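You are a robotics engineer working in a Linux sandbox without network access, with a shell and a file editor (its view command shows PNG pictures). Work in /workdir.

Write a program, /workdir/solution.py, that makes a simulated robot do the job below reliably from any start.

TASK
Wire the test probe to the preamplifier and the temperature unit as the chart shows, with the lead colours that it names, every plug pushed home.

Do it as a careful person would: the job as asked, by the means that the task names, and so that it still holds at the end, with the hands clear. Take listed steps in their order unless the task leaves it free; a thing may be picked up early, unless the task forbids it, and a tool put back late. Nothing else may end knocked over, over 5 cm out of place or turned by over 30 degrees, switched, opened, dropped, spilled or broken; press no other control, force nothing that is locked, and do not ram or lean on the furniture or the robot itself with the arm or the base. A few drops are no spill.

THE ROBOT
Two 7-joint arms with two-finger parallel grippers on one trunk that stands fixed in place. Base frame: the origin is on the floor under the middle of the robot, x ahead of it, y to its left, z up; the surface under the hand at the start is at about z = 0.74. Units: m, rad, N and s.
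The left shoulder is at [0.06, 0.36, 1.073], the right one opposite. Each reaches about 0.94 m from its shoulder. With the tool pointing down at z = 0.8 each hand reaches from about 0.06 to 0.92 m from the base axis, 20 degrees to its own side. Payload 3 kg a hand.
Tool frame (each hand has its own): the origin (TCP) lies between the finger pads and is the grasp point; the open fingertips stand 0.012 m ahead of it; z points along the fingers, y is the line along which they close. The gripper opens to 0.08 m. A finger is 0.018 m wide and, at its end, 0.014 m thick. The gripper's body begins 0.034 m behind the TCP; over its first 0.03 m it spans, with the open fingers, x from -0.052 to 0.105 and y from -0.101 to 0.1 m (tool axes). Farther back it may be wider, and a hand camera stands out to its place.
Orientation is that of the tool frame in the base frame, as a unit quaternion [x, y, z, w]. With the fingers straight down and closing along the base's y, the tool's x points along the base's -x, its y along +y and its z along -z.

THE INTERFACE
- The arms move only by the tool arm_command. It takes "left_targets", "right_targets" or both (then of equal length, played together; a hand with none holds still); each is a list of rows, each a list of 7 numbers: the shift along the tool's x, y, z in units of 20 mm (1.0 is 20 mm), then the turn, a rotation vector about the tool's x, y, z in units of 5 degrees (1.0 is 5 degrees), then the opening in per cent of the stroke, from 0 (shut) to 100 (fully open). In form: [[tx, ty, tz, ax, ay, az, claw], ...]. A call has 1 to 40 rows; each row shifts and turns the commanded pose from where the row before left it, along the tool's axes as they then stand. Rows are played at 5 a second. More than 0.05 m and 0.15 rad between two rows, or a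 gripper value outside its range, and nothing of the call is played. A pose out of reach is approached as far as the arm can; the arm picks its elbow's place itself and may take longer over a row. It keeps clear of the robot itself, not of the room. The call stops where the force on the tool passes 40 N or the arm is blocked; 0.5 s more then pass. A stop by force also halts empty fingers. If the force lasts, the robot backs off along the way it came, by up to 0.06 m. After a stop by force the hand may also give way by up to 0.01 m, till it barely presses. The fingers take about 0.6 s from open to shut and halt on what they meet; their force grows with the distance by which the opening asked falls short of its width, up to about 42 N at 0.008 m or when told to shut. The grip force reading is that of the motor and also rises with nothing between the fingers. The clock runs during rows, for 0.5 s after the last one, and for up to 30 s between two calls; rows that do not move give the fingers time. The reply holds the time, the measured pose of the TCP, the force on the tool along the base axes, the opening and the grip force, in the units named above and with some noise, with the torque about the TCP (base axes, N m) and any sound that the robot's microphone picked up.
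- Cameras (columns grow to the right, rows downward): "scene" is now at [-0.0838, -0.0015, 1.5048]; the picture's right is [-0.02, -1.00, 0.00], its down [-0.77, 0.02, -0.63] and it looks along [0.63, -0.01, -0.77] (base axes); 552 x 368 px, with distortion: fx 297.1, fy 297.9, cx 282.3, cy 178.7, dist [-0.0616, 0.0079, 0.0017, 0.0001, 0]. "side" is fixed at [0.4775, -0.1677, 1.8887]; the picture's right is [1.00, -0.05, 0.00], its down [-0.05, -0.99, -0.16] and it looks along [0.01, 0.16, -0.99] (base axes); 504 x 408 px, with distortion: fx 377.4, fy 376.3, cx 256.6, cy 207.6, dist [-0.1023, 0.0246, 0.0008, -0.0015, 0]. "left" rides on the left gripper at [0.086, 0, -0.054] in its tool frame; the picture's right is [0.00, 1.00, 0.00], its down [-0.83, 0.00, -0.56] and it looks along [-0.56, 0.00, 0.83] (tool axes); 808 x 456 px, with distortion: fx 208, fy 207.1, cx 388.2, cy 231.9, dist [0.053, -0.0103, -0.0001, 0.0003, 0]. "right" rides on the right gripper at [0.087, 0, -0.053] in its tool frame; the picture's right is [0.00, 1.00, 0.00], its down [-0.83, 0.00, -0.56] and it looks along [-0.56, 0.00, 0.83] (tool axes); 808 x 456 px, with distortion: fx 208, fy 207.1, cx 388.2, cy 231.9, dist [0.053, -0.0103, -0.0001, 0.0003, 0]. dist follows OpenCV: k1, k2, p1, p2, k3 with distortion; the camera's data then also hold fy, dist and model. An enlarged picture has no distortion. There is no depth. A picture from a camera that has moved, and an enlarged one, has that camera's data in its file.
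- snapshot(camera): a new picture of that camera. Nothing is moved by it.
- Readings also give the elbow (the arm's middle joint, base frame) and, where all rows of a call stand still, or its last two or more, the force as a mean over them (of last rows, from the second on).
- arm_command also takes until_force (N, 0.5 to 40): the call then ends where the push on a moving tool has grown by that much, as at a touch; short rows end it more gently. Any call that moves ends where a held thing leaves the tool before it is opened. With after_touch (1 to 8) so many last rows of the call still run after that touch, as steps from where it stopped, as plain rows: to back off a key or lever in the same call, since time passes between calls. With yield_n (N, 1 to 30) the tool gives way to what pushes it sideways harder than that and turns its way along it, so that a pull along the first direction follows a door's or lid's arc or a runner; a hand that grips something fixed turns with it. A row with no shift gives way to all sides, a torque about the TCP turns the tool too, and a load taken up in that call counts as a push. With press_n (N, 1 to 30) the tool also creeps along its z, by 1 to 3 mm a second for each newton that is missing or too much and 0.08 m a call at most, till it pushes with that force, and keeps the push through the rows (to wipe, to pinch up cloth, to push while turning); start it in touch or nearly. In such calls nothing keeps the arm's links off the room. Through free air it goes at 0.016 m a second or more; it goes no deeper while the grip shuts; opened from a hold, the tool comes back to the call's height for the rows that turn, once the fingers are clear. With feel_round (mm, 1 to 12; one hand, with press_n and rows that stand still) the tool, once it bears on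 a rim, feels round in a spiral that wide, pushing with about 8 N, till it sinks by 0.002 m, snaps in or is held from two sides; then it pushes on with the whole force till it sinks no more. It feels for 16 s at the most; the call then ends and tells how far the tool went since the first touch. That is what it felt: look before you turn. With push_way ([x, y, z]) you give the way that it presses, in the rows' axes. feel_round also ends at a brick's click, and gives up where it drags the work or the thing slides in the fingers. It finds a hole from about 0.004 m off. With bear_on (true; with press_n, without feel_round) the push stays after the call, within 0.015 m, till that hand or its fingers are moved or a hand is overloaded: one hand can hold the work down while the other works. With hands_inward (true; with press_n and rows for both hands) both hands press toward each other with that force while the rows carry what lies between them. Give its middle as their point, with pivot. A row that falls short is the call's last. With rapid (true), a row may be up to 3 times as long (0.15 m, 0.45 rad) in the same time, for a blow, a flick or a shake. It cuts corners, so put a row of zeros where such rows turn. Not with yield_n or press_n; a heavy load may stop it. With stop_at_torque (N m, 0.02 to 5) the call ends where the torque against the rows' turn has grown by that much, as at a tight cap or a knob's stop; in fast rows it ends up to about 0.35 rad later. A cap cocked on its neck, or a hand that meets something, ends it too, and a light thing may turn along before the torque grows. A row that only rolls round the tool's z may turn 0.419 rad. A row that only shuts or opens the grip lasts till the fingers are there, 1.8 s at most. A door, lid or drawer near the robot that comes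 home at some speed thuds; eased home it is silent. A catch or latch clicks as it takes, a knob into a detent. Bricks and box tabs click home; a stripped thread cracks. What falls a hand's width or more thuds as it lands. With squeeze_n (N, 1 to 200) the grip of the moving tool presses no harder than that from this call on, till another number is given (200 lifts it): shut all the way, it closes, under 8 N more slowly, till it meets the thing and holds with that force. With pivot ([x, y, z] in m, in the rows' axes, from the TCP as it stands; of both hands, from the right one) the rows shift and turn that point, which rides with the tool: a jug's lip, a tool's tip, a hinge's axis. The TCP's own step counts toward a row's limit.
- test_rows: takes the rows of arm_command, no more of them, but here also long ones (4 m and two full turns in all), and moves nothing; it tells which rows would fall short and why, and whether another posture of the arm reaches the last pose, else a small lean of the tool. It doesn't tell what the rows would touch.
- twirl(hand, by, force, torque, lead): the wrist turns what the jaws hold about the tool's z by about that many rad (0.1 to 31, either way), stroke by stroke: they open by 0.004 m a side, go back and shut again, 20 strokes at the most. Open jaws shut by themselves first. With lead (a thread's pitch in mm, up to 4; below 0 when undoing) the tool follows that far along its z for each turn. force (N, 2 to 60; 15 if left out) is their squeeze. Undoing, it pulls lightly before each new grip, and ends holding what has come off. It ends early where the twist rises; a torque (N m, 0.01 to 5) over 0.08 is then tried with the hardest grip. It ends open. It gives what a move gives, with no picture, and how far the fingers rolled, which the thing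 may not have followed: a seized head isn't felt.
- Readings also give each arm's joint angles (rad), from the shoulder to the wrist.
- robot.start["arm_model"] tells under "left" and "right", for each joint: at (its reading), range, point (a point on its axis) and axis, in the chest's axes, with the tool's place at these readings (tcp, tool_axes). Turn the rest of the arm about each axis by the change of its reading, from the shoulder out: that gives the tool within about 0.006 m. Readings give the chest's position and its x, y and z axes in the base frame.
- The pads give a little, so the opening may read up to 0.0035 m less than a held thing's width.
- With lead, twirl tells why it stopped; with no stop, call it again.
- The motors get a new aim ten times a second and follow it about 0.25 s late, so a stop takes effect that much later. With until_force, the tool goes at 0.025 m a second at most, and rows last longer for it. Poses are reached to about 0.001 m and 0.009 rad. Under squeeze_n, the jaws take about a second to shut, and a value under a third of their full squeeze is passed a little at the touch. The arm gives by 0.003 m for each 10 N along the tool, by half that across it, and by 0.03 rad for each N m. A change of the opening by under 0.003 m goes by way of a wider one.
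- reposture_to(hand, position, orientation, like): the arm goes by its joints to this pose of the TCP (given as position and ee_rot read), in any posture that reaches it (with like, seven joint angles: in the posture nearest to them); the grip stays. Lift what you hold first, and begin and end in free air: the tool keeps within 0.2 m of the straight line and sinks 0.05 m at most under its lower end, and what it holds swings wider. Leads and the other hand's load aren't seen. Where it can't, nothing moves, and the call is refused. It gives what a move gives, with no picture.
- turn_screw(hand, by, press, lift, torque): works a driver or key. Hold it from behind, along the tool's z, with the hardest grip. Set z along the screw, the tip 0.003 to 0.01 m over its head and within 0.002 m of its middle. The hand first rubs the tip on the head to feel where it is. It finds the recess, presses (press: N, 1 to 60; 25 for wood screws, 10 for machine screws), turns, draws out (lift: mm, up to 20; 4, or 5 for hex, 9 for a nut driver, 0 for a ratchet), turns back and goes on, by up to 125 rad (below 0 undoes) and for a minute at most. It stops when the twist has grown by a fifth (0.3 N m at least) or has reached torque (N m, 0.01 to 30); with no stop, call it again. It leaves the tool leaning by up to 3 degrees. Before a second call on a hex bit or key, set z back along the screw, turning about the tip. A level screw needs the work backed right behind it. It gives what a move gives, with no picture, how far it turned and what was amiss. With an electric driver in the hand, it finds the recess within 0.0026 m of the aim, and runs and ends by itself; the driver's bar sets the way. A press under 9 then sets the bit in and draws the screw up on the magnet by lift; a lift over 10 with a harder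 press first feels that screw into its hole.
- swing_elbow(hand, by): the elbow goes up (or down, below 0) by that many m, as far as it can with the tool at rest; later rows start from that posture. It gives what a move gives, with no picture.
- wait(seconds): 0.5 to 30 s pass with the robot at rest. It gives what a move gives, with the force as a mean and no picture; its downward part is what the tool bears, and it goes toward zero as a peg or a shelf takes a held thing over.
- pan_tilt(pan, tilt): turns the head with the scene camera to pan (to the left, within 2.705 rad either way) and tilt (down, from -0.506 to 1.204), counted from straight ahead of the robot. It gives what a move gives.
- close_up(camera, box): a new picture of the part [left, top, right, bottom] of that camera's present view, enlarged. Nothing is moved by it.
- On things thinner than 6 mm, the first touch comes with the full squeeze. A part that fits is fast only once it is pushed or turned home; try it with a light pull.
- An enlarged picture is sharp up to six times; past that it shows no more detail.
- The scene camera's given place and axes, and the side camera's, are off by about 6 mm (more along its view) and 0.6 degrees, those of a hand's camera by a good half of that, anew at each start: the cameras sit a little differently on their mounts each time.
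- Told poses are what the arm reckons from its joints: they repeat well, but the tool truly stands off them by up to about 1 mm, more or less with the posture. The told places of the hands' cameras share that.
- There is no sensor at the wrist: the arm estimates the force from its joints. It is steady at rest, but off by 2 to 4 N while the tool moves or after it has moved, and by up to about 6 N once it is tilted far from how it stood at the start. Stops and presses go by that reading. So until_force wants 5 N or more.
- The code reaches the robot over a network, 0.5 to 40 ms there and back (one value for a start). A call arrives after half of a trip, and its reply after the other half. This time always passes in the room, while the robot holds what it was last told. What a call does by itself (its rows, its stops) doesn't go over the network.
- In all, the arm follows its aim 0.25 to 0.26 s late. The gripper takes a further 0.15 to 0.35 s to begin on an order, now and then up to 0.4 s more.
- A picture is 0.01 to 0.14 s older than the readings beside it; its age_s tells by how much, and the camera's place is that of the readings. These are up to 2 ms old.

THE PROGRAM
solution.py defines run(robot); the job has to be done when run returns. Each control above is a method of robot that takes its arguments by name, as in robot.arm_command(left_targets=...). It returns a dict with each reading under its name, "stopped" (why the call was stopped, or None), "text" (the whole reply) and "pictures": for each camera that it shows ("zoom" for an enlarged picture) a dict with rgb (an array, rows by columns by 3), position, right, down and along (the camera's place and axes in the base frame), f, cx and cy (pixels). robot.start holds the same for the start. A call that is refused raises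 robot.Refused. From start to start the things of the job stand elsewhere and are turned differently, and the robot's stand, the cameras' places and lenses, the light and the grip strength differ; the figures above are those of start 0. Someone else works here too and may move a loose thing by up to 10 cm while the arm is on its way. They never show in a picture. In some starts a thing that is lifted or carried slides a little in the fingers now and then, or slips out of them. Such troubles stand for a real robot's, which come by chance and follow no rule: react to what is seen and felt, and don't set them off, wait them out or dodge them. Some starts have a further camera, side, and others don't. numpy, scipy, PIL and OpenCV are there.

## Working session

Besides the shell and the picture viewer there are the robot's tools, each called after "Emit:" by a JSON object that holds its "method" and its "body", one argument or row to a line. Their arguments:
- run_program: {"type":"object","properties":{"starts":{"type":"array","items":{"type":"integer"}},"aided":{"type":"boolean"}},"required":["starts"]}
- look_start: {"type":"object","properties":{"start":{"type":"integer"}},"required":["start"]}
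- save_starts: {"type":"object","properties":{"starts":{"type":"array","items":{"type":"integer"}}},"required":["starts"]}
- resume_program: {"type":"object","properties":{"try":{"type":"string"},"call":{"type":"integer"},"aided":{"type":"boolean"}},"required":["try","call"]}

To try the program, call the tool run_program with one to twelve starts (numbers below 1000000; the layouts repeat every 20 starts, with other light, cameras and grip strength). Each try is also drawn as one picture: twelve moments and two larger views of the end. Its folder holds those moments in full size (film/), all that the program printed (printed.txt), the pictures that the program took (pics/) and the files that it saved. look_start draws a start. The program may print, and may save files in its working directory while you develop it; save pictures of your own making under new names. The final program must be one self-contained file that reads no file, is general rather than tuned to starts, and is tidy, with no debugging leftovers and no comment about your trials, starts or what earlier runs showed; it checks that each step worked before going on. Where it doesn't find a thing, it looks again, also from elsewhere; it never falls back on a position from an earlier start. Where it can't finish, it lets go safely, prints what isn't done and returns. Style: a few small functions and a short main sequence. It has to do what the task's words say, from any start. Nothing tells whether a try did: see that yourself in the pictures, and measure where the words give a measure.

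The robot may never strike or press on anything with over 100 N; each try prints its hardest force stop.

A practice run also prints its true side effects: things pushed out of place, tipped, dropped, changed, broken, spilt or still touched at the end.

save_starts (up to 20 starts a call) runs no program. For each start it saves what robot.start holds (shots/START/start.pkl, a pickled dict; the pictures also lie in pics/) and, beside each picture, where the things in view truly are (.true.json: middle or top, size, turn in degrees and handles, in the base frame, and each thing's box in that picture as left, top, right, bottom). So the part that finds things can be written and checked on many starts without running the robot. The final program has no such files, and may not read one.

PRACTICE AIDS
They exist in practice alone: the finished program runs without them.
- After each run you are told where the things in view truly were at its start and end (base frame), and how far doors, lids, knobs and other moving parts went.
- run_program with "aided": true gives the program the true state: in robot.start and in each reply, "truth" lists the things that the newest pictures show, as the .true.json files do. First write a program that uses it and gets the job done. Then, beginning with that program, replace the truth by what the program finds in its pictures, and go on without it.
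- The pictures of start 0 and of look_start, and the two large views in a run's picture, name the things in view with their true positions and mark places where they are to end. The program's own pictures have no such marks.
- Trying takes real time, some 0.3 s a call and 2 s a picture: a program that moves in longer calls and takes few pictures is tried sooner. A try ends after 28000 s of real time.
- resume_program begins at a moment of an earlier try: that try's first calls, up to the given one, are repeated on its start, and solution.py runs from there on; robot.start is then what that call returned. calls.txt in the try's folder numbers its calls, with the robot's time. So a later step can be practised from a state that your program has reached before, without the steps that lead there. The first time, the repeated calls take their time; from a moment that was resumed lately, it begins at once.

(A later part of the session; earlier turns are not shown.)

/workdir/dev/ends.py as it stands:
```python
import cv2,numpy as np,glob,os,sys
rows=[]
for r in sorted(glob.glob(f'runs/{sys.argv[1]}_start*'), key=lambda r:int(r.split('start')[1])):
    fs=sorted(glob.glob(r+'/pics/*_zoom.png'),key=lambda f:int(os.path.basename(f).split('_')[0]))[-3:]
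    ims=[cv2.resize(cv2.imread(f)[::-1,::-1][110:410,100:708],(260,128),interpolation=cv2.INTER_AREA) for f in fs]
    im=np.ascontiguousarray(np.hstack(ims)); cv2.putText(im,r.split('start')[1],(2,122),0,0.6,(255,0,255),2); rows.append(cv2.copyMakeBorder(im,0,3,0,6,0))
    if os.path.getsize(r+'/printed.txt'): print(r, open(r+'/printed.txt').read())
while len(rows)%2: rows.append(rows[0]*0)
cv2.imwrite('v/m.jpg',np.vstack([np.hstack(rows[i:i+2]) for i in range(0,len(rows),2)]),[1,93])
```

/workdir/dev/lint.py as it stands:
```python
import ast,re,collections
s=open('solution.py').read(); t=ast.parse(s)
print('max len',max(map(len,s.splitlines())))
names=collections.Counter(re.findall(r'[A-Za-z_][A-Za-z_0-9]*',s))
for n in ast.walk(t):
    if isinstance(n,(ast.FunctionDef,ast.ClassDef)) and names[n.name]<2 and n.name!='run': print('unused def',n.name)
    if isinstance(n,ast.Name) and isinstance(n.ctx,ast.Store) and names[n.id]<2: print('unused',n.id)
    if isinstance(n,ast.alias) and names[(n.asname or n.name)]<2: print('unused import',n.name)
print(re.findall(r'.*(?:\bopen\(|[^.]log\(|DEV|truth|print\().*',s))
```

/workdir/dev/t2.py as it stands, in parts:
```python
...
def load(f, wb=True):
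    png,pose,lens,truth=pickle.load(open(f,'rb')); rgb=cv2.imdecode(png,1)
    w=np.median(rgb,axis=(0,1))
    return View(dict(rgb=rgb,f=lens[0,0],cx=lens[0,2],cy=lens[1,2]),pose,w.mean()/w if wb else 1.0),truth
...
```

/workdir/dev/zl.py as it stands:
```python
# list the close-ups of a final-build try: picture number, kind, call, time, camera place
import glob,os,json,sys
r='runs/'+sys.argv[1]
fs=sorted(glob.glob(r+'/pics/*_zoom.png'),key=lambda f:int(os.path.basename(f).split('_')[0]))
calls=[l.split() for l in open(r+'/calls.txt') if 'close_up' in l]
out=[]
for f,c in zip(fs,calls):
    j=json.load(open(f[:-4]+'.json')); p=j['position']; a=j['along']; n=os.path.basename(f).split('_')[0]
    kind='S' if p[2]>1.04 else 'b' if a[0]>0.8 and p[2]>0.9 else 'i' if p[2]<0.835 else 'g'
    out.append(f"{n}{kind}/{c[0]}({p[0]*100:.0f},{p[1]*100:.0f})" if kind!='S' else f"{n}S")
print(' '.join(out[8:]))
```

Emit:
{"method": "run_program", "body": {
  "starts": [220,221,223,225,228,229,230,231,246,247,235,239],
  "aided": false
}}

```text
start 220: the program ran to its end; ended at 816 s after 493 calls; force stops 0; side effects: none; picture: runs/068_start220/film.png
truly, at the start (base frame, m): blue lead middle [0.381, 0.193, 0.743]; blue plug middle [0.485, 0.294, 0.748], turned -73.0 degrees; blue plug middle [0.525, 0.169, 0.748], turned -73.0 degrees; red lead middle [0.399, 0.036, 0.743]; red plug middle [0.539, 0.076, 0.748], turned -101.0 degrees; red plug middle [0.513, -0.054, 0.748], turned -102.0 degrees; yellow lead middle [0.363, -0.054, 0.744]; yellow plug middle [0.497, -0.01, 0.748], turned -100.0 degrees; yellow plug middle [0.484, -0.141, 0.748], turned -99.0 degrees; green lead middle [0.413, -0.199, 0.743]; green plug middle [0.562, -0.177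, 0.748], turned -113.0 degrees; green plug middle [0.511, -0.298, 0.748], turned -113.0 degrees; preamplifier middle [0.699, 0.181, 0.793], turned -82.0 degrees; wiring chart middle [0.899, 0.19, 0.903], turned -90.0 degrees; test probe middle [0.707, -0.088, 0.88], turned -85.0 degrees; temperature unit middle [0.724, -0.322, 0.793], turned -105.0 degrees
truly, at the end (base frame, m): blue lead middle [0.496, 0.029, 0.758]; blue plug middle [0.613, 0.144, 0.785], turned -82.0 degrees; blue plug middle [0.62, -0.07, 0.785], turned -85.0 degrees; red lead middle [0.512, -0.222, 0.76]; red plug middle [0.629, -0.17, 0.785], turned -85.0 degrees; red plug middle [0.646, -0.265, 0.785], turned -105.0 degrees; yellow lead middle [0.512, 0.028, 0.758]; yellow plug middle [0.606, 0.193, 0.785], turned -81.0 degrees; yellow plug middle [0.625, -0.12, 0.785], turned -86.0 degrees; green lead middle [0.492, 0.017, 0.76]; green plug middle [0.62, 0.094, 0.784], turned -82.0 degrees; green plug middle [0.615, -0.021, 0.785], turned -85.0 degrees; temperature unit middle [0.724, -0.322, 0.793], turned -105.0 degrees

start 221: the program ran to its end; ended at 1109 s after 638 calls; force stops 0; side effects: none; picture: runs/068_start221/film.png
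truly, at the start (base frame, m): blue lead middle [0.326, 0.208, 0.744]; blue plug middle [0.454, 0.278, 0.748], turned -88.0 degrees; blue plug middle [0.458, 0.148, 0.748], turned -88.0 degrees; red lead middle [0.371, 0.117, 0.743]; red plug middle [0.501, 0.183, 0.748], turned -90.0 degrees; red plug middle [0.501, 0.05, 0.748], turned -90.0 degrees; yellow lead middle [0.412, -0.161, 0.744]; yellow plug middle [0.476, -0.029, 0.748], turned -54.0 degrees; yellow plug middle [0.554, -0.136, 0.748], turned -54.0 degrees; green lead middle [0.409, -0.252, 0.743]; green plug middle [0.537, -0.183, 0.748], turned -88.0 degrees; green plug middle [0.54, -0.315, 0.748], turned -89.0 degrees; preamplifier middle [0.707, 0.286, 0.793], turned -89.0 degrees; temperature unit middle [0.692, -0.233, 0.793], turned -104.0 degrees; test probe middle [0.705, 0.015, 0.88], turned -90.0 degrees; wiring chart middle [0.896, 0.305, 0.903], turned -90.0 degrees
truly, at the end (base frame, m): blue lead middle [0.499, 0.137, 0.768]; blue plug middle [0.62, 0.04, 0.785], turned 91.0 degrees; blue plug middle [0.617, 0.259, 0.785], turned -88.0 degrees; red lead middle [0.49, -0.114, 0.759]; red plug middle [0.62, -0.06, 0.785], turned -89.0 degrees; red plug middle [0.613, -0.178, 0.785], turned -103.0 degrees; yellow lead middle [0.516, 0.149, 0.759]; yellow plug middle [0.616, 0.309, 0.785], turned -88.0 degrees; yellow plug middle [0.62, -0.01, 0.785], turned -90.0 degrees; green lead middle [0.491, 0.141, 0.771]; green plug middle [0.62, 0.09, 0.785], turned 90.0 degrees; green plug middle [0.618, 0.209, 0.785], turned -88.0 degrees; preamplifier middle [0.707, 0.286, 0.793], turned -89.0 degrees

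start 223: the program ran to its end; ended at 809 s after 495 calls; force stops 0; side effects: none; picture: runs/068_start223/film.png
truly, at the start (base frame, m): blue lead middle [0.341, 0.323, 0.743]; blue plug middle [0.436, 0.433, 0.748], turned -68.0 degrees; blue plug middle [0.486, 0.311, 0.748], turned -68.0 degrees; red lead middle [0.301, 0.01, 0.743]; red plug middle [0.406, 0.112, 0.748], turned -73.0 degrees; red plug middle [0.443, -0.014, 0.748], turned -75.0 degrees; yellow lead middle [0.401, -0.001, 0.744]; yellow plug middle [0.517, 0.086, 0.748], turned -81.0 degrees; yellow plug middle [0.54, -0.043, 0.748], turned -80.0 degrees; green lead middle [0.324, -0.237, 0.743]; green plug middle [0.413, -0.121, 0.748], turned -64.0 degrees; green plug middle [0.47, -0.24, 0.748], turned -64.0 degrees; temperature unit middle [0.658, -0.146, 0.793], turned -89.0 degrees; test probe middle [0.658, 0.083, 0.88], turned -89.0 degrees; preamplifier middle [0.651, 0.336, 0.793], turned -88.0 degrees
truly, at the end (base frame, m): blue lead middle [0.449, 0.186, 0.759]; blue plug middle [0.573, 0.107, 0.785], turned 91.0 degrees; blue plug middle [0.561, 0.308, 0.785], turned -88.0 degrees; red lead middle [0.445, -0.047, 0.758]; red plug middle [0.574, 0.007, 0.784], turned -90.0 degrees; red plug middle [0.568, -0.113, 0.785], turned -89.0 degrees; yellow lead middle [0.458, 0.205, 0.765]; yellow plug middle [0.56, 0.358, 0.785], turned -87.0 degrees; yellow plug middle [0.573, 0.057, 0.785], turned -90.0 degrees; green lead middle [0.452, 0.228, 0.769]; green plug middle [0.563, 0.258, 0.785], turned 93.0 degrees; green plug middle [0.572, 0.157, 0.785], turned -89.0 degrees; preamplifier middle [0.651, 0.336, 0.793], turned -88.0 degrees

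start 225: the program ran to its end; ended at 855 s after 504 calls; force stops 0; side effects: none; picture: runs/068_start225/film.png
truly, at the start (base frame, m): blue lead middle [0.413, 0.264, 0.743]; blue plug middle [0.505, 0.377, 0.748], turned -66.0 degrees; blue plug middle [0.558, 0.256, 0.748], turned -66.0 degrees; red lead middle [0.378, 0.07, 0.743]; red plug middle [0.469, 0.163, 0.748], turned -80.0 degrees; red plug middle [0.538, 0.036, 0.748], turned -81.0 degrees; yellow lead middle [0.389, 0.066, 0.744]; yellow plug middle [0.533, 0.081, 0.748], turned -110.0 degrees; yellow plug middle [0.489, -0.042, 0.748], turned -111.0 degrees; green lead middle [0.391, -0.221, 0.743]; green plug middle [0.522, -0.158, 0.748], turned -92.0 degrees; green plug middle [0.519, -0.29, 0.748], turned -92.0 degrees; preamplifier middle [0.691, 0.264, 0.793], turned -93.0 degrees; wiring chart middle [0.888, 0.309, 0.903], turned -89.0 degrees; temperature unit middle [0.716, -0.231, 0.793], turned -104.0 degrees; test probe middle [0.68, 0.017, 0.88], turned -88.0 degrees
truly, at the end (base frame, m): blue lead middle [0.475, 0.143, 0.758]; blue plug middle [0.599, 0.243, 0.785], turned -92.0 degrees; blue plug middle [0.593, 0.039, 0.784], turned -88.0 degrees; red lead middle [0.504, -0.119, 0.768]; red plug middle [0.597, -0.061, 0.785], turned -87.0 degrees; red plug middle [0.637, -0.175, 0.785], turned -103.0 degrees; yellow lead middle [0.497, 0.137, 0.76]; yellow plug middle [0.595, -0.011, 0.785], turned 92.0 degrees; yellow plug middle [0.602, 0.293, 0.785], turned -93.0 degrees; green lead middle [0.467, 0.144, 0.759]; green plug middle [0.597, 0.194, 0.784], turned -93.0 degrees; green plug middle [0.591, 0.089, 0.785], turned -88.0 degrees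; preamplifier middle [0.691, 0.264, 0.793], turned -93.0 degrees

start 228: the program ran to its end; ended at 835 s after 497 calls; force stops 0; side effects: none; picture: runs/068_start228/film.png
truly, at the start (base frame, m): blue lead middle [0.4, 0.164, 0.744]; blue plug middle [0.533, 0.2, 0.748], turned -104.0 degrees; blue plug middle [0.521, 0.072, 0.748], turned -103.0 degrees; red lead middle [0.484, 0.158, 0.743]; red plug middle [0.619, 0.208, 0.748], turned -100.0 degrees; red plug middle [0.605, 0.076, 0.748], turned -96.0 degrees; yellow lead middle [0.441, -0.039, 0.743]; yellow plug middle [0.572, 0.025, 0.748], turned -91.0 degrees; yellow plug middle [0.57, -0.107, 0.748], turned -91.0 degrees; green lead middle [0.471, -0.335, 0.743]; green plug middle [0.575, -0.232, 0.748], turned -72.0 degrees; green plug middle [0.615, -0.357, 0.748], turned -72.0 degrees; temperature unit middle [0.813, -0.252, 0.793], turned -89.0 degrees; test probe middle [0.766, -0.03, 0.88], turned -92.0 degrees; preamplifier middle [0.754, 0.231, 0.793], turned -87.0 degrees
truly, at the end (base frame, m): blue lead middle [0.577, 0.097, 0.759]; blue plug middle [0.682, -0.002, 0.785], turned -92.0 degrees; blue plug middle [0.665, 0.201, 0.785], turned -86.0 degrees; red lead middle [0.575, -0.166, 0.759]; red plug middle [0.679, -0.102, 0.785], turned -92.0 degrees; red plug middle [0.722, -0.218, 0.785], turned -89.0 degrees; yellow lead middle [0.564, 0.098, 0.761]; yellow plug middle [0.662, 0.251, 0.785], turned -87.0 degrees; yellow plug middle [0.68, -0.052, 0.785], turned -92.0 degrees; green lead middle [0.564, 0.137, 0.766]; green plug middle [0.667, 0.152, 0.784], turned 107.0 degrees; green plug middle [0.683, 0.048, 0.785], turned -92.0 degrees

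start 229: the program ran to its end; ended at 835 s after 508 calls; force stops 0; side effects: none; picture: runs/068_start229/film.png
truly, at the start (base frame, m): blue lead middle [0.356, 0.175, 0.743]; blue plug middle [0.493, 0.222, 0.748], turned -98.0 degrees; blue plug middle [0.475, 0.091, 0.748], turned -98.0 degrees; red lead middle [0.324, -0.054, 0.744]; red plug middle [0.461, 0.022, 0.748], turned -85.0 degrees; red plug middle [0.446, -0.124, 0.748], turned -88.0 degrees; yellow lead middle [0.357, -0.168, 0.743]; yellow plug middle [0.448, -0.053, 0.748], turned -68.0 degrees; yellow plug middle [0.502, -0.175, 0.748], turned -65.0 degrees; green lead middle [0.341, -0.392, 0.743]; green plug middle [0.483, -0.361, 0.748], turned -105.0 degrees; green plug middle [0.45, -0.488, 0.748], turned -105.0 degrees; preamplifier middle [0.636, 0.139, 0.793], turned -84.0 degrees; test probe middle [0.646, -0.115, 0.88], turned -86.0 degrees; wiring chart middle [0.835, 0.148, 0.903], turned -89.0 degrees; temperature unit middle [0.656, -0.36, 0.793], turned -93.0 degrees
truly, at the end (base frame, m): blue lead middle [0.432, -0.001, 0.759]; blue plug middle [0.549, 0.105, 0.785], turned -84.0 degrees; blue plug middle [0.56, -0.095, 0.784], turned -87.0 degrees; red lead middle [0.44, -0.261, 0.76]; red plug middle [0.566, -0.195, 0.785], turned -86.0 degrees; red plug middle [0.567, -0.321, 0.785], turned -93.0 degrees; yellow lead middle [0.448, 0.004, 0.762]; yellow plug middle [0.563, -0.145, 0.785], turned -87.0 degrees; yellow plug middle [0.544, 0.154, 0.785], turned 96.0 degrees; green lead middle [0.428, -0.003, 0.776]; green plug middle [0.556, -0.045, 0.784], turned -86.0 degrees; green plug middle [0.554, 0.055, 0.785], turned 96.0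 degrees; temperature unit middle [0.656, -0.36, 0.793], turned -93.0 degrees

start 230: the program ran to its end; ended at 954 s after 548 calls; force stops 0; side effects: none; picture: runs/068_start230/film.png
truly, at the start (base frame, m): blue lead middle [0.27, 0.157, 0.741]; blue plug middle [0.415, 0.153, 0.748], turned -118.0 degrees; blue plug middle [0.353, 0.038, 0.748], turned -118.0 degrees; red lead middle [0.329, -0.017, 0.743]; red plug middle [0.444, 0.073, 0.748], turned -79.0 degrees; red plug middle [0.469, -0.056, 0.748], turned -79.0 degrees; yellow lead middle [0.355, -0.155, 0.743]; yellow plug middle [0.492, -0.106, 0.748], turned -97.0 degrees; yellow plug middle [0.476, -0.237, 0.748], turned -97.0 degrees; green lead middle [0.422, -0.386, 0.743]; green plug middle [0.558, -0.334, 0.748], turned -96.0 degrees; green plug middle [0.545, -0.465, 0.748], turned -96.0 degrees; preamplifier middle [0.639, 0.166, 0.793], turned -90.0 degrees; temperature unit middle [0.737, -0.306, 0.793], turned -100.0 degrees; test probe middle [0.655, -0.085, 0.88], turned -90.0 degrees; wiring chart middle [0.848, 0.177, 0.903], turned -91.0 degrees
truly, at the end (base frame, m): blue lead middle [0.438, 0.038, 0.769]; blue plug middle [0.57, -0.06, 0.785], turned 92.0 degrees; blue plug middle [0.549, 0.14, 0.785], turned -89.0 degrees; red lead middle [0.5, -0.2, 0.766]; red plug middle [0.654, -0.255, 0.785], turned -101.0 degrees; red plug middle [0.57, -0.16, 0.785], turned -89.0 degrees; yellow lead middle [0.453, 0.037, 0.758]; yellow plug middle [0.548, 0.19, 0.785], turned -89.0 degrees; yellow plug middle [0.57, -0.11, 0.785], turned -91.0 degrees; green lead middle [0.45, 0.064, 0.77]; green plug middle [0.549, 0.09, 0.785], turned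 -90.0 degrees; green plug middle [0.57, -0.01, 0.785], turned -90.0 degrees

start 231: the program ran to its end; ended at 1184 s after 666 calls; force stops 0; side effects: none; picture: runs/068_start231/film.png
truly, at the start (base frame, m): blue lead middle [0.478, 0.134, 0.744]; blue plug middle [0.549, 0.246, 0.748], turned -69.0 degrees; blue plug middle [0.638, 0.136, 0.748], turned -65.0 degrees; red lead middle [0.471, 0.122, 0.743]; red plug middle [0.599, 0.189, 0.748], turned -89.0 degrees; red plug middle [0.601, 0.057, 0.748], turned -89.0 degrees; yellow lead middle [0.508, -0.047, 0.743]; yellow plug middle [0.649, -0.01, 0.748], turned -102.0 degrees; yellow plug middle [0.62, -0.139, 0.748], turned -102.0 degrees; green lead middle [0.437, -0.239, 0.742]; green plug middle [0.572, -0.184, 0.748], turned -94.0 degrees; green plug middle [0.562, -0.314, 0.748], turned -94.0 degrees; temperature unit middle [0.822, -0.192, 0.793], turned -90.0 degrees; test probe middle [0.779, 0.031, 0.88], turned -90.0 degrees; preamplifier middle [0.8, 0.296, 0.793], turned -80.0 degrees
truly, at the end (base frame, m): blue lead middle [0.583, 0.153, 0.757]; blue plug middle [0.715, 0.257, 0.785], turned -80.0 degrees; blue plug middle [0.694, 0.057, 0.785], turned -91.0 degrees; red lead middle [0.611, -0.127, 0.776]; red plug middle [0.693, -0.044, 0.785], turned -89.0 degrees; red plug middle [0.732, -0.156, 0.785], turned 90.0 degrees; yellow lead middle [0.592, 0.153, 0.761]; yellow plug middle [0.707, 0.306, 0.785], turned -81.0 degrees; yellow plug middle [0.694, 0.007, 0.785], turned -91.0 degrees; green lead middle [0.596, 0.148, 0.777]; green plug middle [0.723, 0.207, 0.786], turned 99.0 degrees; green plug middle [0.695, 0.107, 0.785], turned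 -91.0 degrees

start 246: the program ran to its end; ended at 1025 s after 573 calls; force stops 0; side effects: none; picture: runs/068_start246/film.png
truly, at the start (base frame, m): blue lead middle [0.379, 0.308, 0.743]; blue plug middle [0.49, 0.402, 0.748], turned -77.0 degrees; blue plug middle [0.52, 0.274, 0.748], turned -77.0 degrees; red lead middle [0.382, 0.103, 0.743]; red plug middle [0.501, 0.187, 0.748], turned -82.0 degrees; red plug middle [0.52, 0.056, 0.748], turned -82.0 degrees; yellow lead middle [0.324, 0.01, 0.744]; yellow plug middle [0.439, 0.099, 0.748], turned -78.0 degrees; yellow plug middle [0.464, -0.029, 0.748], turned -79.0 degrees; green lead middle [0.306, -0.263, 0.743]; green plug middle [0.42, -0.174, 0.748], turned -79.0 degrees; green plug middle [0.446, -0.303, 0.748], turned -79.0 degrees; temperature unit middle [0.697, -0.225, 0.793], turned -109.0 degrees; preamplifier middle [0.64, 0.276, 0.793], turned -89.0 degrees; test probe middle [0.651, 0.013, 0.88], turned -94.0 degrees
truly, at the end (base frame, m): blue lead middle [0.44, 0.131, 0.758]; blue plug middle [0.568, 0.043, 0.785], turned 87.0 degrees; blue plug middle [0.55, 0.25, 0.785], turned -89.0 degrees; red lead middle [0.471, -0.119, 0.758]; red plug middle [0.561, -0.056, 0.785], turned -94.0 degrees; red plug middle [0.624, -0.162, 0.785], turned -108.0 degrees; yellow lead middle [0.45, 0.148, 0.767]; yellow plug middle [0.549, 0.3, 0.785], turned -89.0 degrees; yellow plug middle [0.564, -0.007, 0.785], turned -93.0 degrees; green lead middle [0.449, 0.165, 0.763]; green plug middle [0.571, 0.094, 0.785], turned -95.0 degrees; green plug middle [0.55, 0.2, 0.785], turned -88.0 degrees; preamplifier middle [0.64, 0.276, 0.793], turned -89.0 degrees

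start 247: the program ran to its end; ended at 964 s after 541 calls; force stops 0; side effects: none; picture: runs/068_start247/film.png
truly, at the start (base frame, m): blue lead middle [0.306, 0.261, 0.744]; blue plug middle [0.399, 0.374, 0.748], turned -66.0 degrees; blue plug middle [0.45, 0.252, 0.748], turned -64.0 degrees; red lead middle [0.391, 0.152, 0.743]; red plug middle [0.526, 0.2, 0.748], turned -100.0 degrees; red plug middle [0.512, 0.069, 0.748], turned -95.0 degrees; yellow lead middle [0.359, -0.031, 0.743]; yellow plug middle [0.495, 0.021, 0.748], turned -96.0 degrees; yellow plug middle [0.481, -0.111, 0.748], turned -96.0 degrees; green lead middle [0.37, -0.231, 0.743]; green plug middle [0.515, -0.218, 0.748], turned -112.0 degrees; green plug middle [0.466, -0.341, 0.748], turned -112.0 degrees; temperature unit middle [0.659, -0.219, 0.793], turned -108.0 degrees; test probe middle [0.664, 0.015, 0.88], turned -87.0 degrees; preamplifier middle [0.662, 0.265, 0.793], turned -93.0 degrees
truly, at the end (base frame, m): blue lead middle [0.454, 0.136, 0.759]; blue plug middle [0.57, 0.245, 0.785], turned -92.0 degrees; blue plug middle [0.578, 0.034, 0.784], turned -85.0 degrees; red lead middle [0.468, -0.104, 0.775]; red plug middle [0.584, -0.066, 0.785], turned -86.0 degrees; red plug middle [0.583, -0.157, 0.784], turned 70.0 degrees; yellow lead middle [0.473, 0.139, 0.758]; yellow plug middle [0.572, 0.294, 0.785], turned -91.0 degrees; yellow plug middle [0.581, -0.015, 0.785], turned -87.0 degrees; green lead middle [0.463, 0.136, 0.762]; green plug middle [0.575, 0.085, 0.785], turned -87.0 degrees; green plug middle [0.568, 0.194, 0.785], turned -92.0 degrees; preamplifier middle [0.662, 0.265, 0.793], turned -93.0 degrees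; temperature unit middle [0.659, -0.219, 0.793], turned -108.0 degrees

start 235: the program ran to its end; ended at 944 s after 589 calls; force stops 7, the hardest at 40 N; side effects: none; picture: runs/068_start235/film.png
truly, at the start (base frame, m): blue lead middle [0.311, 0.163, 0.743]; blue plug middle [0.452, 0.199, 0.748], turned -102.0 degrees; blue plug middle [0.424, 0.071, 0.748], turned -102.0 degrees; red lead middle [0.366, -0.012, 0.743]; red plug middle [0.497, 0.051, 0.748], turned -91.0 degrees; red plug middle [0.495, -0.081, 0.748], turned -91.0 degrees; yellow lead middle [0.344, -0.228, 0.743]; yellow plug middle [0.468, -0.151, 0.748], turned -85.0 degrees; yellow plug middle [0.479, -0.283, 0.748], turned -85.0 degrees; green lead middle [0.318, -0.478, 0.743]; green plug middle [0.391, -0.352, 0.748], turned -57.0 degrees; green plug middle [0.463, -0.463, 0.748], turned -57.0 degrees; temperature unit middle [0.673, -0.383, 0.793], turned -125.0 degrees; test probe middle [0.643, -0.141, 0.88], turned -86.0 degrees
truly, at the end (base frame, m): blue lead middle [0.432, -0.031, 0.762]; blue plug middle [0.556, -0.121, 0.785], turned 95.0 degrees; blue plug middle [0.549, 0.081, 0.785], turned -92.0 degrees; red lead middle [0.494, -0.228, 0.759]; red plug middle [0.624, -0.328, 0.784], turned 68.0 degrees; red plug middle [0.563, -0.221, 0.785], turned -86.0 degrees; yellow lead middle [0.447, -0.024, 0.768]; yellow plug middle [0.55, 0.131, 0.785], turned -92.0 degrees; yellow plug middle [0.56, -0.171, 0.785], turned -86.0 degrees; green lead middle [0.424, -0.025, 0.76]; green plug middle [0.547, 0.031, 0.785], turned -92.0 degrees; green plug middle [0.553, -0.071, 0.785], turned -86.0 degrees; temperature unit middle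 [0.692, -0.398, 0.793], turned -114.0 degrees

start 239: the program ran to its end; ended at 1069 s after 611 calls; force stops 2, the hardest at 40 N; side effects: none; picture: runs/068_start239/film.png
truly, at the start (base frame, m): blue lead middle [0.398, 0.217, 0.743]; blue plug middle [0.542, 0.204, 0.748], turned -122.0 degrees; blue plug middle [0.473, 0.093, 0.748], turned -122.0 degrees; red lead middle [0.464, -0.009, 0.744]; red plug middle [0.575, 0.073, 0.748], turned -83.0 degrees; red plug middle [0.609, -0.052, 0.748], turned -82.0 degrees; yellow lead middle [0.493, -0.143, 0.745]; yellow plug middle [0.633, -0.147, 0.748], turned -122.0 degrees; yellow plug middle [0.578, -0.269, 0.748], turned -120.0 degrees; green lead middle [0.478, -0.44, 0.743]; green plug middle [0.575, -0.332, 0.748], turned -69.0 degrees; green plug middle [0.623, -0.455, 0.748], turned -69.0 degrees; preamplifier middle [0.741, 0.111, 0.793], turned -83.0 degrees
truly, at the end (base frame, m): blue lead middle [0.542, -0.037, 0.761]; blue plug middle [0.674, -0.118, 0.785], turned 87.0 degrees; blue plug middle [0.654, 0.075, 0.785], turned -83.0 degrees; red lead middle [0.577, -0.271, 0.771]; red plug middle [0.728, -0.324, 0.785], turned 72.0 degrees; red plug middle [0.668, -0.218, 0.785], turned -93.0 degrees; yellow lead middle [0.549, -0.029, 0.766]; yellow plug middle [0.648, 0.125, 0.785], turned -83.0 degrees; yellow plug middle [0.671, -0.168, 0.785], turned -94.0 degrees; green lead middle [0.555, -0.02, 0.762]; green plug middle [0.678, -0.068, 0.785], turned -94.0 degrees; green plug middle [0.66, 0.025, 0.785], turned -82.0 degrees
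```

```bash
cd /workdir && python3 dev/ends.py 068 && cp v/m.jpg v/ends.jpg && for s in 235 239; do python3 dev/zl.py 068_start$s | cut -c1-150; awk 'NR>45 && NR<105 && $4=="arm_command" {printf "%s:%.1f ", $1,$2-p} {p=$2}' runs/068_start$s/calls.txt; echo; done; python3 - <<'EOF'
import cv2,glob,os,json,numpy as np
ims=[]
for r in sorted(glob.glob('runs/06[58]_start*'),key=lambda r:int(r.split('start')[1])):
    fs=sorted(glob.glob(r+'/pics/*_zoom.png'),key=lambda f:int(os.path.basename(f).split('_')[0]))
    f=[f for f in fs[:12] if json.load(open(f[:-4]+'.json'))['position'][2]>1.16][-1]
    im=np.ascontiguousarray(cv2.resize(cv2.imread(f)[::-1,::-1][60:400,190:620],(266,210),interpolation=cv2.INTER_AREA)); cv2.putText(im,r.split('start')[1],(2,204),0,0.6,(255,0,255),2); ims.append(im)
cv2.imwrite('v/charts.jpg',np.vstack([np.hstack(ims[i:i+6]) for i in range(0,24,6)]),[1,93])
EOF
```

```text
056g/49(47,-24) 085g/73(47,-24) 091g/78(47,-26) 119g/102(47,-26) 125g/107(47,-28) 152g/131(47,-28) 158S 164S 173g/149(39,-8) 175i/151(39,-8) 192b/164(
46:2.6 48:1.9 50:1.2 51:3.4 52:1.1 53:1.2 54:1.1 55:1.1 56:1.1 57:1.1 58:1.1 59:1.1 60:1.2 61:0.9 62:1.1 63:1.1 64:1.2 65:1.1 66:1.1 67:1.1 68:1.1 69:1.1 70:1.7 72:1.2 75:1.9 77:1.9 79:1.7 80:3.5 81:1.1 82:1.1 83:1.1 84:1.1 85:1.1 86:1.1 87:1.2 88:1.1 89:0.9 90:1.2 91:1.1 92:1.1 93:1.1 94:1.0 95:1.1 96:1.1 97:1.0 98:1.1 99:1.7 101:1.1 104:2.0 
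058g/49(57,-28) 087g/73(57,-28) 093S 099S 108g/91(50,-7) 111i/93(50,-7) 129b/106(51,-21) 133i/110(54,-21) 155g/130(55,-21) 161S 166S 175g/148(45,-31) 
46:3.5 48:2.3 50:1.2 51:3.6 52:1.2 53:1.1 54:1.2 55:1.1 56:1.2 57:1.1 58:1.1 59:1.2 60:1.1 61:1.0 62:1.1 63:1.2 64:1.1 65:1.2 66:1.1 67:1.1 68:1.2 69:1.1 70:1.8 72:1.2 75:2.3 77:3.3 80:3.4 82:1.6 85:1.6 89:2.8 90:1.5 92:3.6 94:1.7 95:0.8 96:1.5 97:1.4 98:1.5 99:5.2 100:16.5 101:14.9 102:3.0 103:8.2 104:6.7 
```

View /workdir/v/ends.jpg

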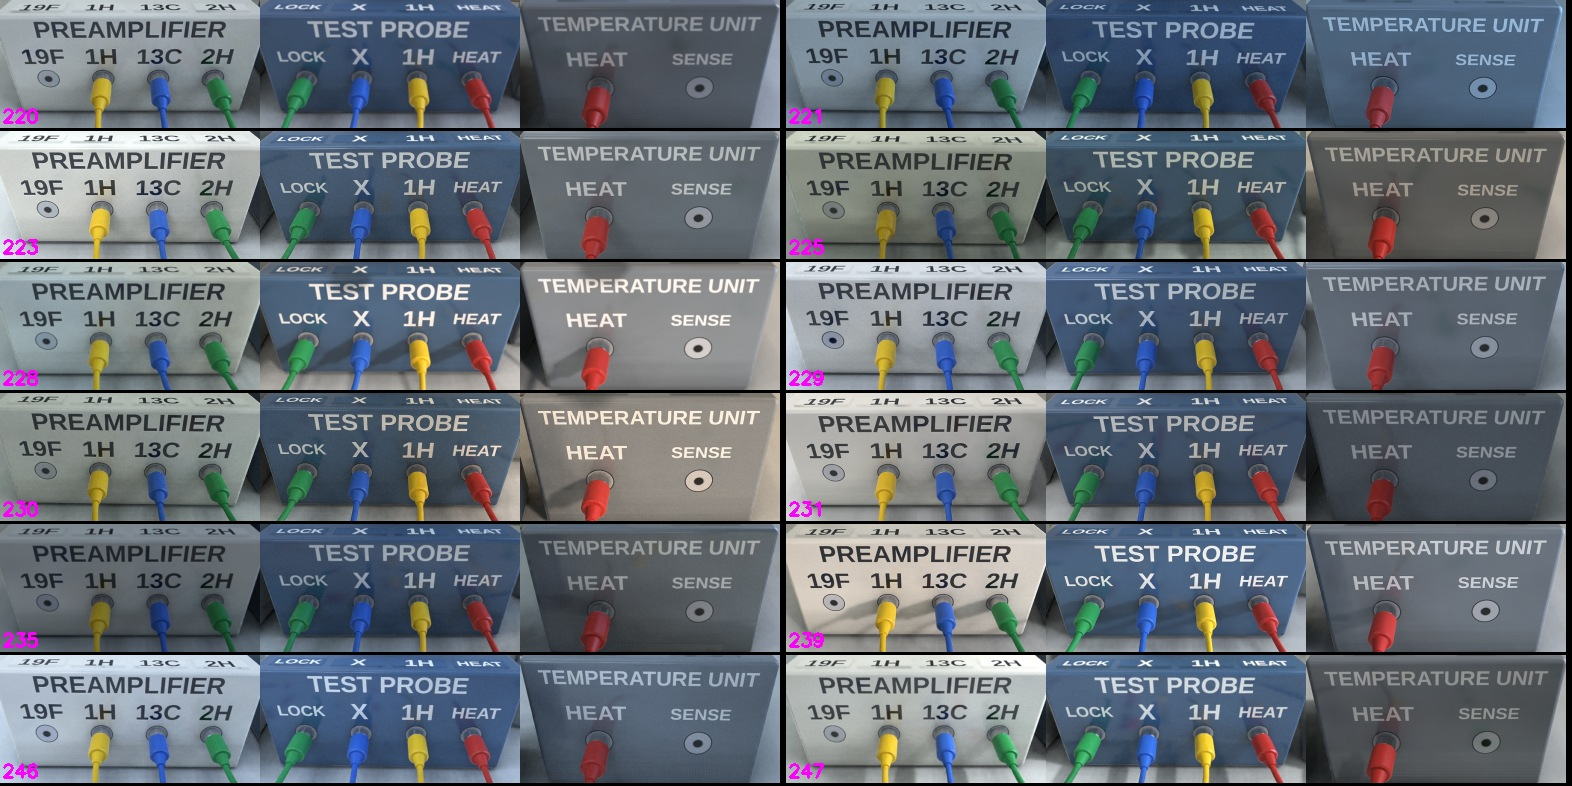

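View /workdir/v/charts.jpg

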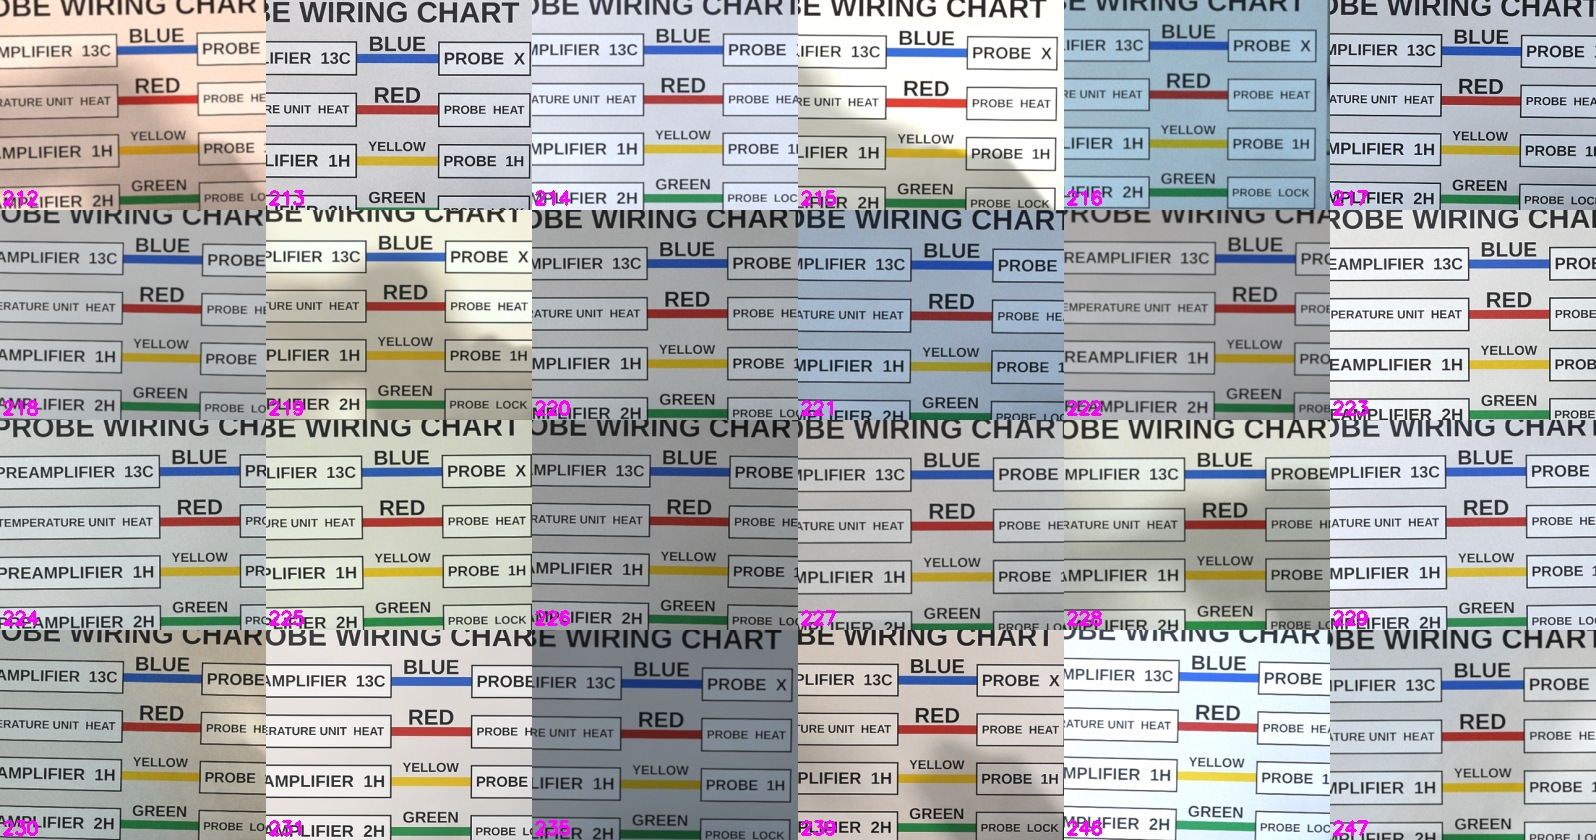

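```bash
cd /workdir && cat > solution.py <<'EOF'
def run(robot):
    print("\n".join(l for l in robot.start["text"].splitlines() if l.startswith("stop")))
EOF
```

```text
(no output)
```

Emit:
{"method": "resume_program", "body": {
  "try": "068_start235",
  "call": 130
}}

```text
start 235: the program ran to its end; ended at 151 s after 0 calls; force stops 7, the hardest at 40 N; side effects: none; picture: runs/069_start235/film.png
truly, at the start (base frame, m): blue lead middle [0.311, 0.163, 0.743]; blue plug middle [0.452, 0.199, 0.748], turned -102.0 degrees; blue plug middle [0.424, 0.071, 0.748], turned -102.0 degrees; red lead middle [0.366, -0.012, 0.743]; red plug middle [0.497, 0.051, 0.748], turned -91.0 degrees; red plug middle [0.495, -0.081, 0.748], turned -91.0 degrees; yellow lead middle [0.344, -0.228, 0.743]; yellow plug middle [0.468, -0.151, 0.748], turned -85.0 degrees; yellow plug middle [0.479, -0.283, 0.748], turned -85.0 degrees; green lead middle [0.318, -0.478, 0.743]; green plug middle [0.391, -0.352, 0.748], turned -57.0 degrees; green plug middle [0.463, -0.463, 0.748], turned -57.0 degrees; temperature unit middle [0.673, -0.383, 0.793], turned -125.0 degrees; test probe middle [0.643, -0.141, 0.88], turned -86.0 degrees
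truly, at the end (base frame, m): blue lead middle [0.311, 0.163, 0.743]; blue plug middle [0.452, 0.199, 0.748], turned -102.0 degrees; blue plug middle [0.424, 0.071, 0.748], turned -102.0 degrees; red lead middle [0.366, -0.012, 0.743]; red plug middle [0.497, 0.051, 0.748], turned -91.0 degrees; red plug middle [0.495, -0.081, 0.748], turned -91.0 degrees; yellow lead middle [0.344, -0.228, 0.743]; yellow plug middle [0.468, -0.151, 0.748], turned -85.0 degrees; yellow plug middle [0.479, -0.283, 0.748], turned -85.0 degrees; green lead middle [0.318, -0.478, 0.743]; green plug middle [0.391, -0.352, 0.748], turned -57.0 degrees; green plug middle [0.463, -0.463, 0.748], turned -57.0 degrees; temperature unit middle [0.692, -0.398, 0.793], turned -114.0 degrees; test probe middle [0.643, -0.141, 0.88], turned -86.0 degrees
stops so far: 7, the hardest at 40 N
```

Emit:
{"method": "resume_program", "body": {
  "try": "068_start239",
  "call": 72
}}

```text
start 239: the program ran to its end; ended at 93 s after 0 calls; force stops 2, the hardest at 40 N; side effects: none; picture: runs/070_start239/film.png
truly, at the start (base frame, m): blue lead middle [0.398, 0.217, 0.743]; blue plug middle [0.542, 0.204, 0.748], turned -122.0 degrees; blue plug middle [0.473, 0.093, 0.748], turned -122.0 degrees; red lead middle [0.464, -0.009, 0.744]; red plug middle [0.575, 0.073, 0.748], turned -83.0 degrees; red plug middle [0.609, -0.052, 0.748], turned -82.0 degrees; yellow lead middle [0.493, -0.143, 0.745]; yellow plug middle [0.633, -0.147, 0.748], turned -122.0 degrees; yellow plug middle [0.578, -0.269, 0.748], turned -120.0 degrees; green lead middle [0.478, -0.44, 0.743]; green plug middle [0.575, -0.332, 0.748], turned -69.0 degrees; green plug middle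 [0.623, -0.455, 0.748], turned -69.0 degrees; preamplifier middle [0.741, 0.111, 0.793], turned -83.0 degrees
truly, at the end (base frame, m): blue lead middle [0.398, 0.217, 0.743]; blue plug middle [0.542, 0.204, 0.748], turned -122.0 degrees; blue plug middle [0.473, 0.093, 0.748], turned -122.0 degrees; red lead middle [0.464, -0.009, 0.744]; red plug middle [0.575, 0.073, 0.748], turned -83.0 degrees; red plug middle [0.609, -0.052, 0.748], turned -82.0 degrees; yellow lead middle [0.493, -0.143, 0.745]; yellow plug middle [0.633, -0.147, 0.748], turned -122.0 degrees; yellow plug middle [0.578, -0.269, 0.748], turned -120.0 degrees; green lead middle [0.478, -0.44, 0.743]; green plug middle [0.575, -0.332, 0.748], turned -69.0 degrees; green plug middle [0.623, -0.455, 0.748], turned -69.0 degrees; temperature unit middle [0.803, -0.387, 0.793], turned -109.0 degrees; test probe middle [0.758, -0.149, 0.88], turned -94.0 degrees
stops so far: 2, the hardest at 40 N
```

```bash
cd /workdir && cp dev/sol065.py solution.py && cmp solution.py runs/068_start239/solution.py && cmp solution.py runs/065_start212/solution.py && echo "final file in place" && python3 -m py_compile solution.py && python3 dev/lint.py; cat runs/068_*/printed.txt
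```

```text
final file in place
max len 120
['        print("Not done:", snag)']
```

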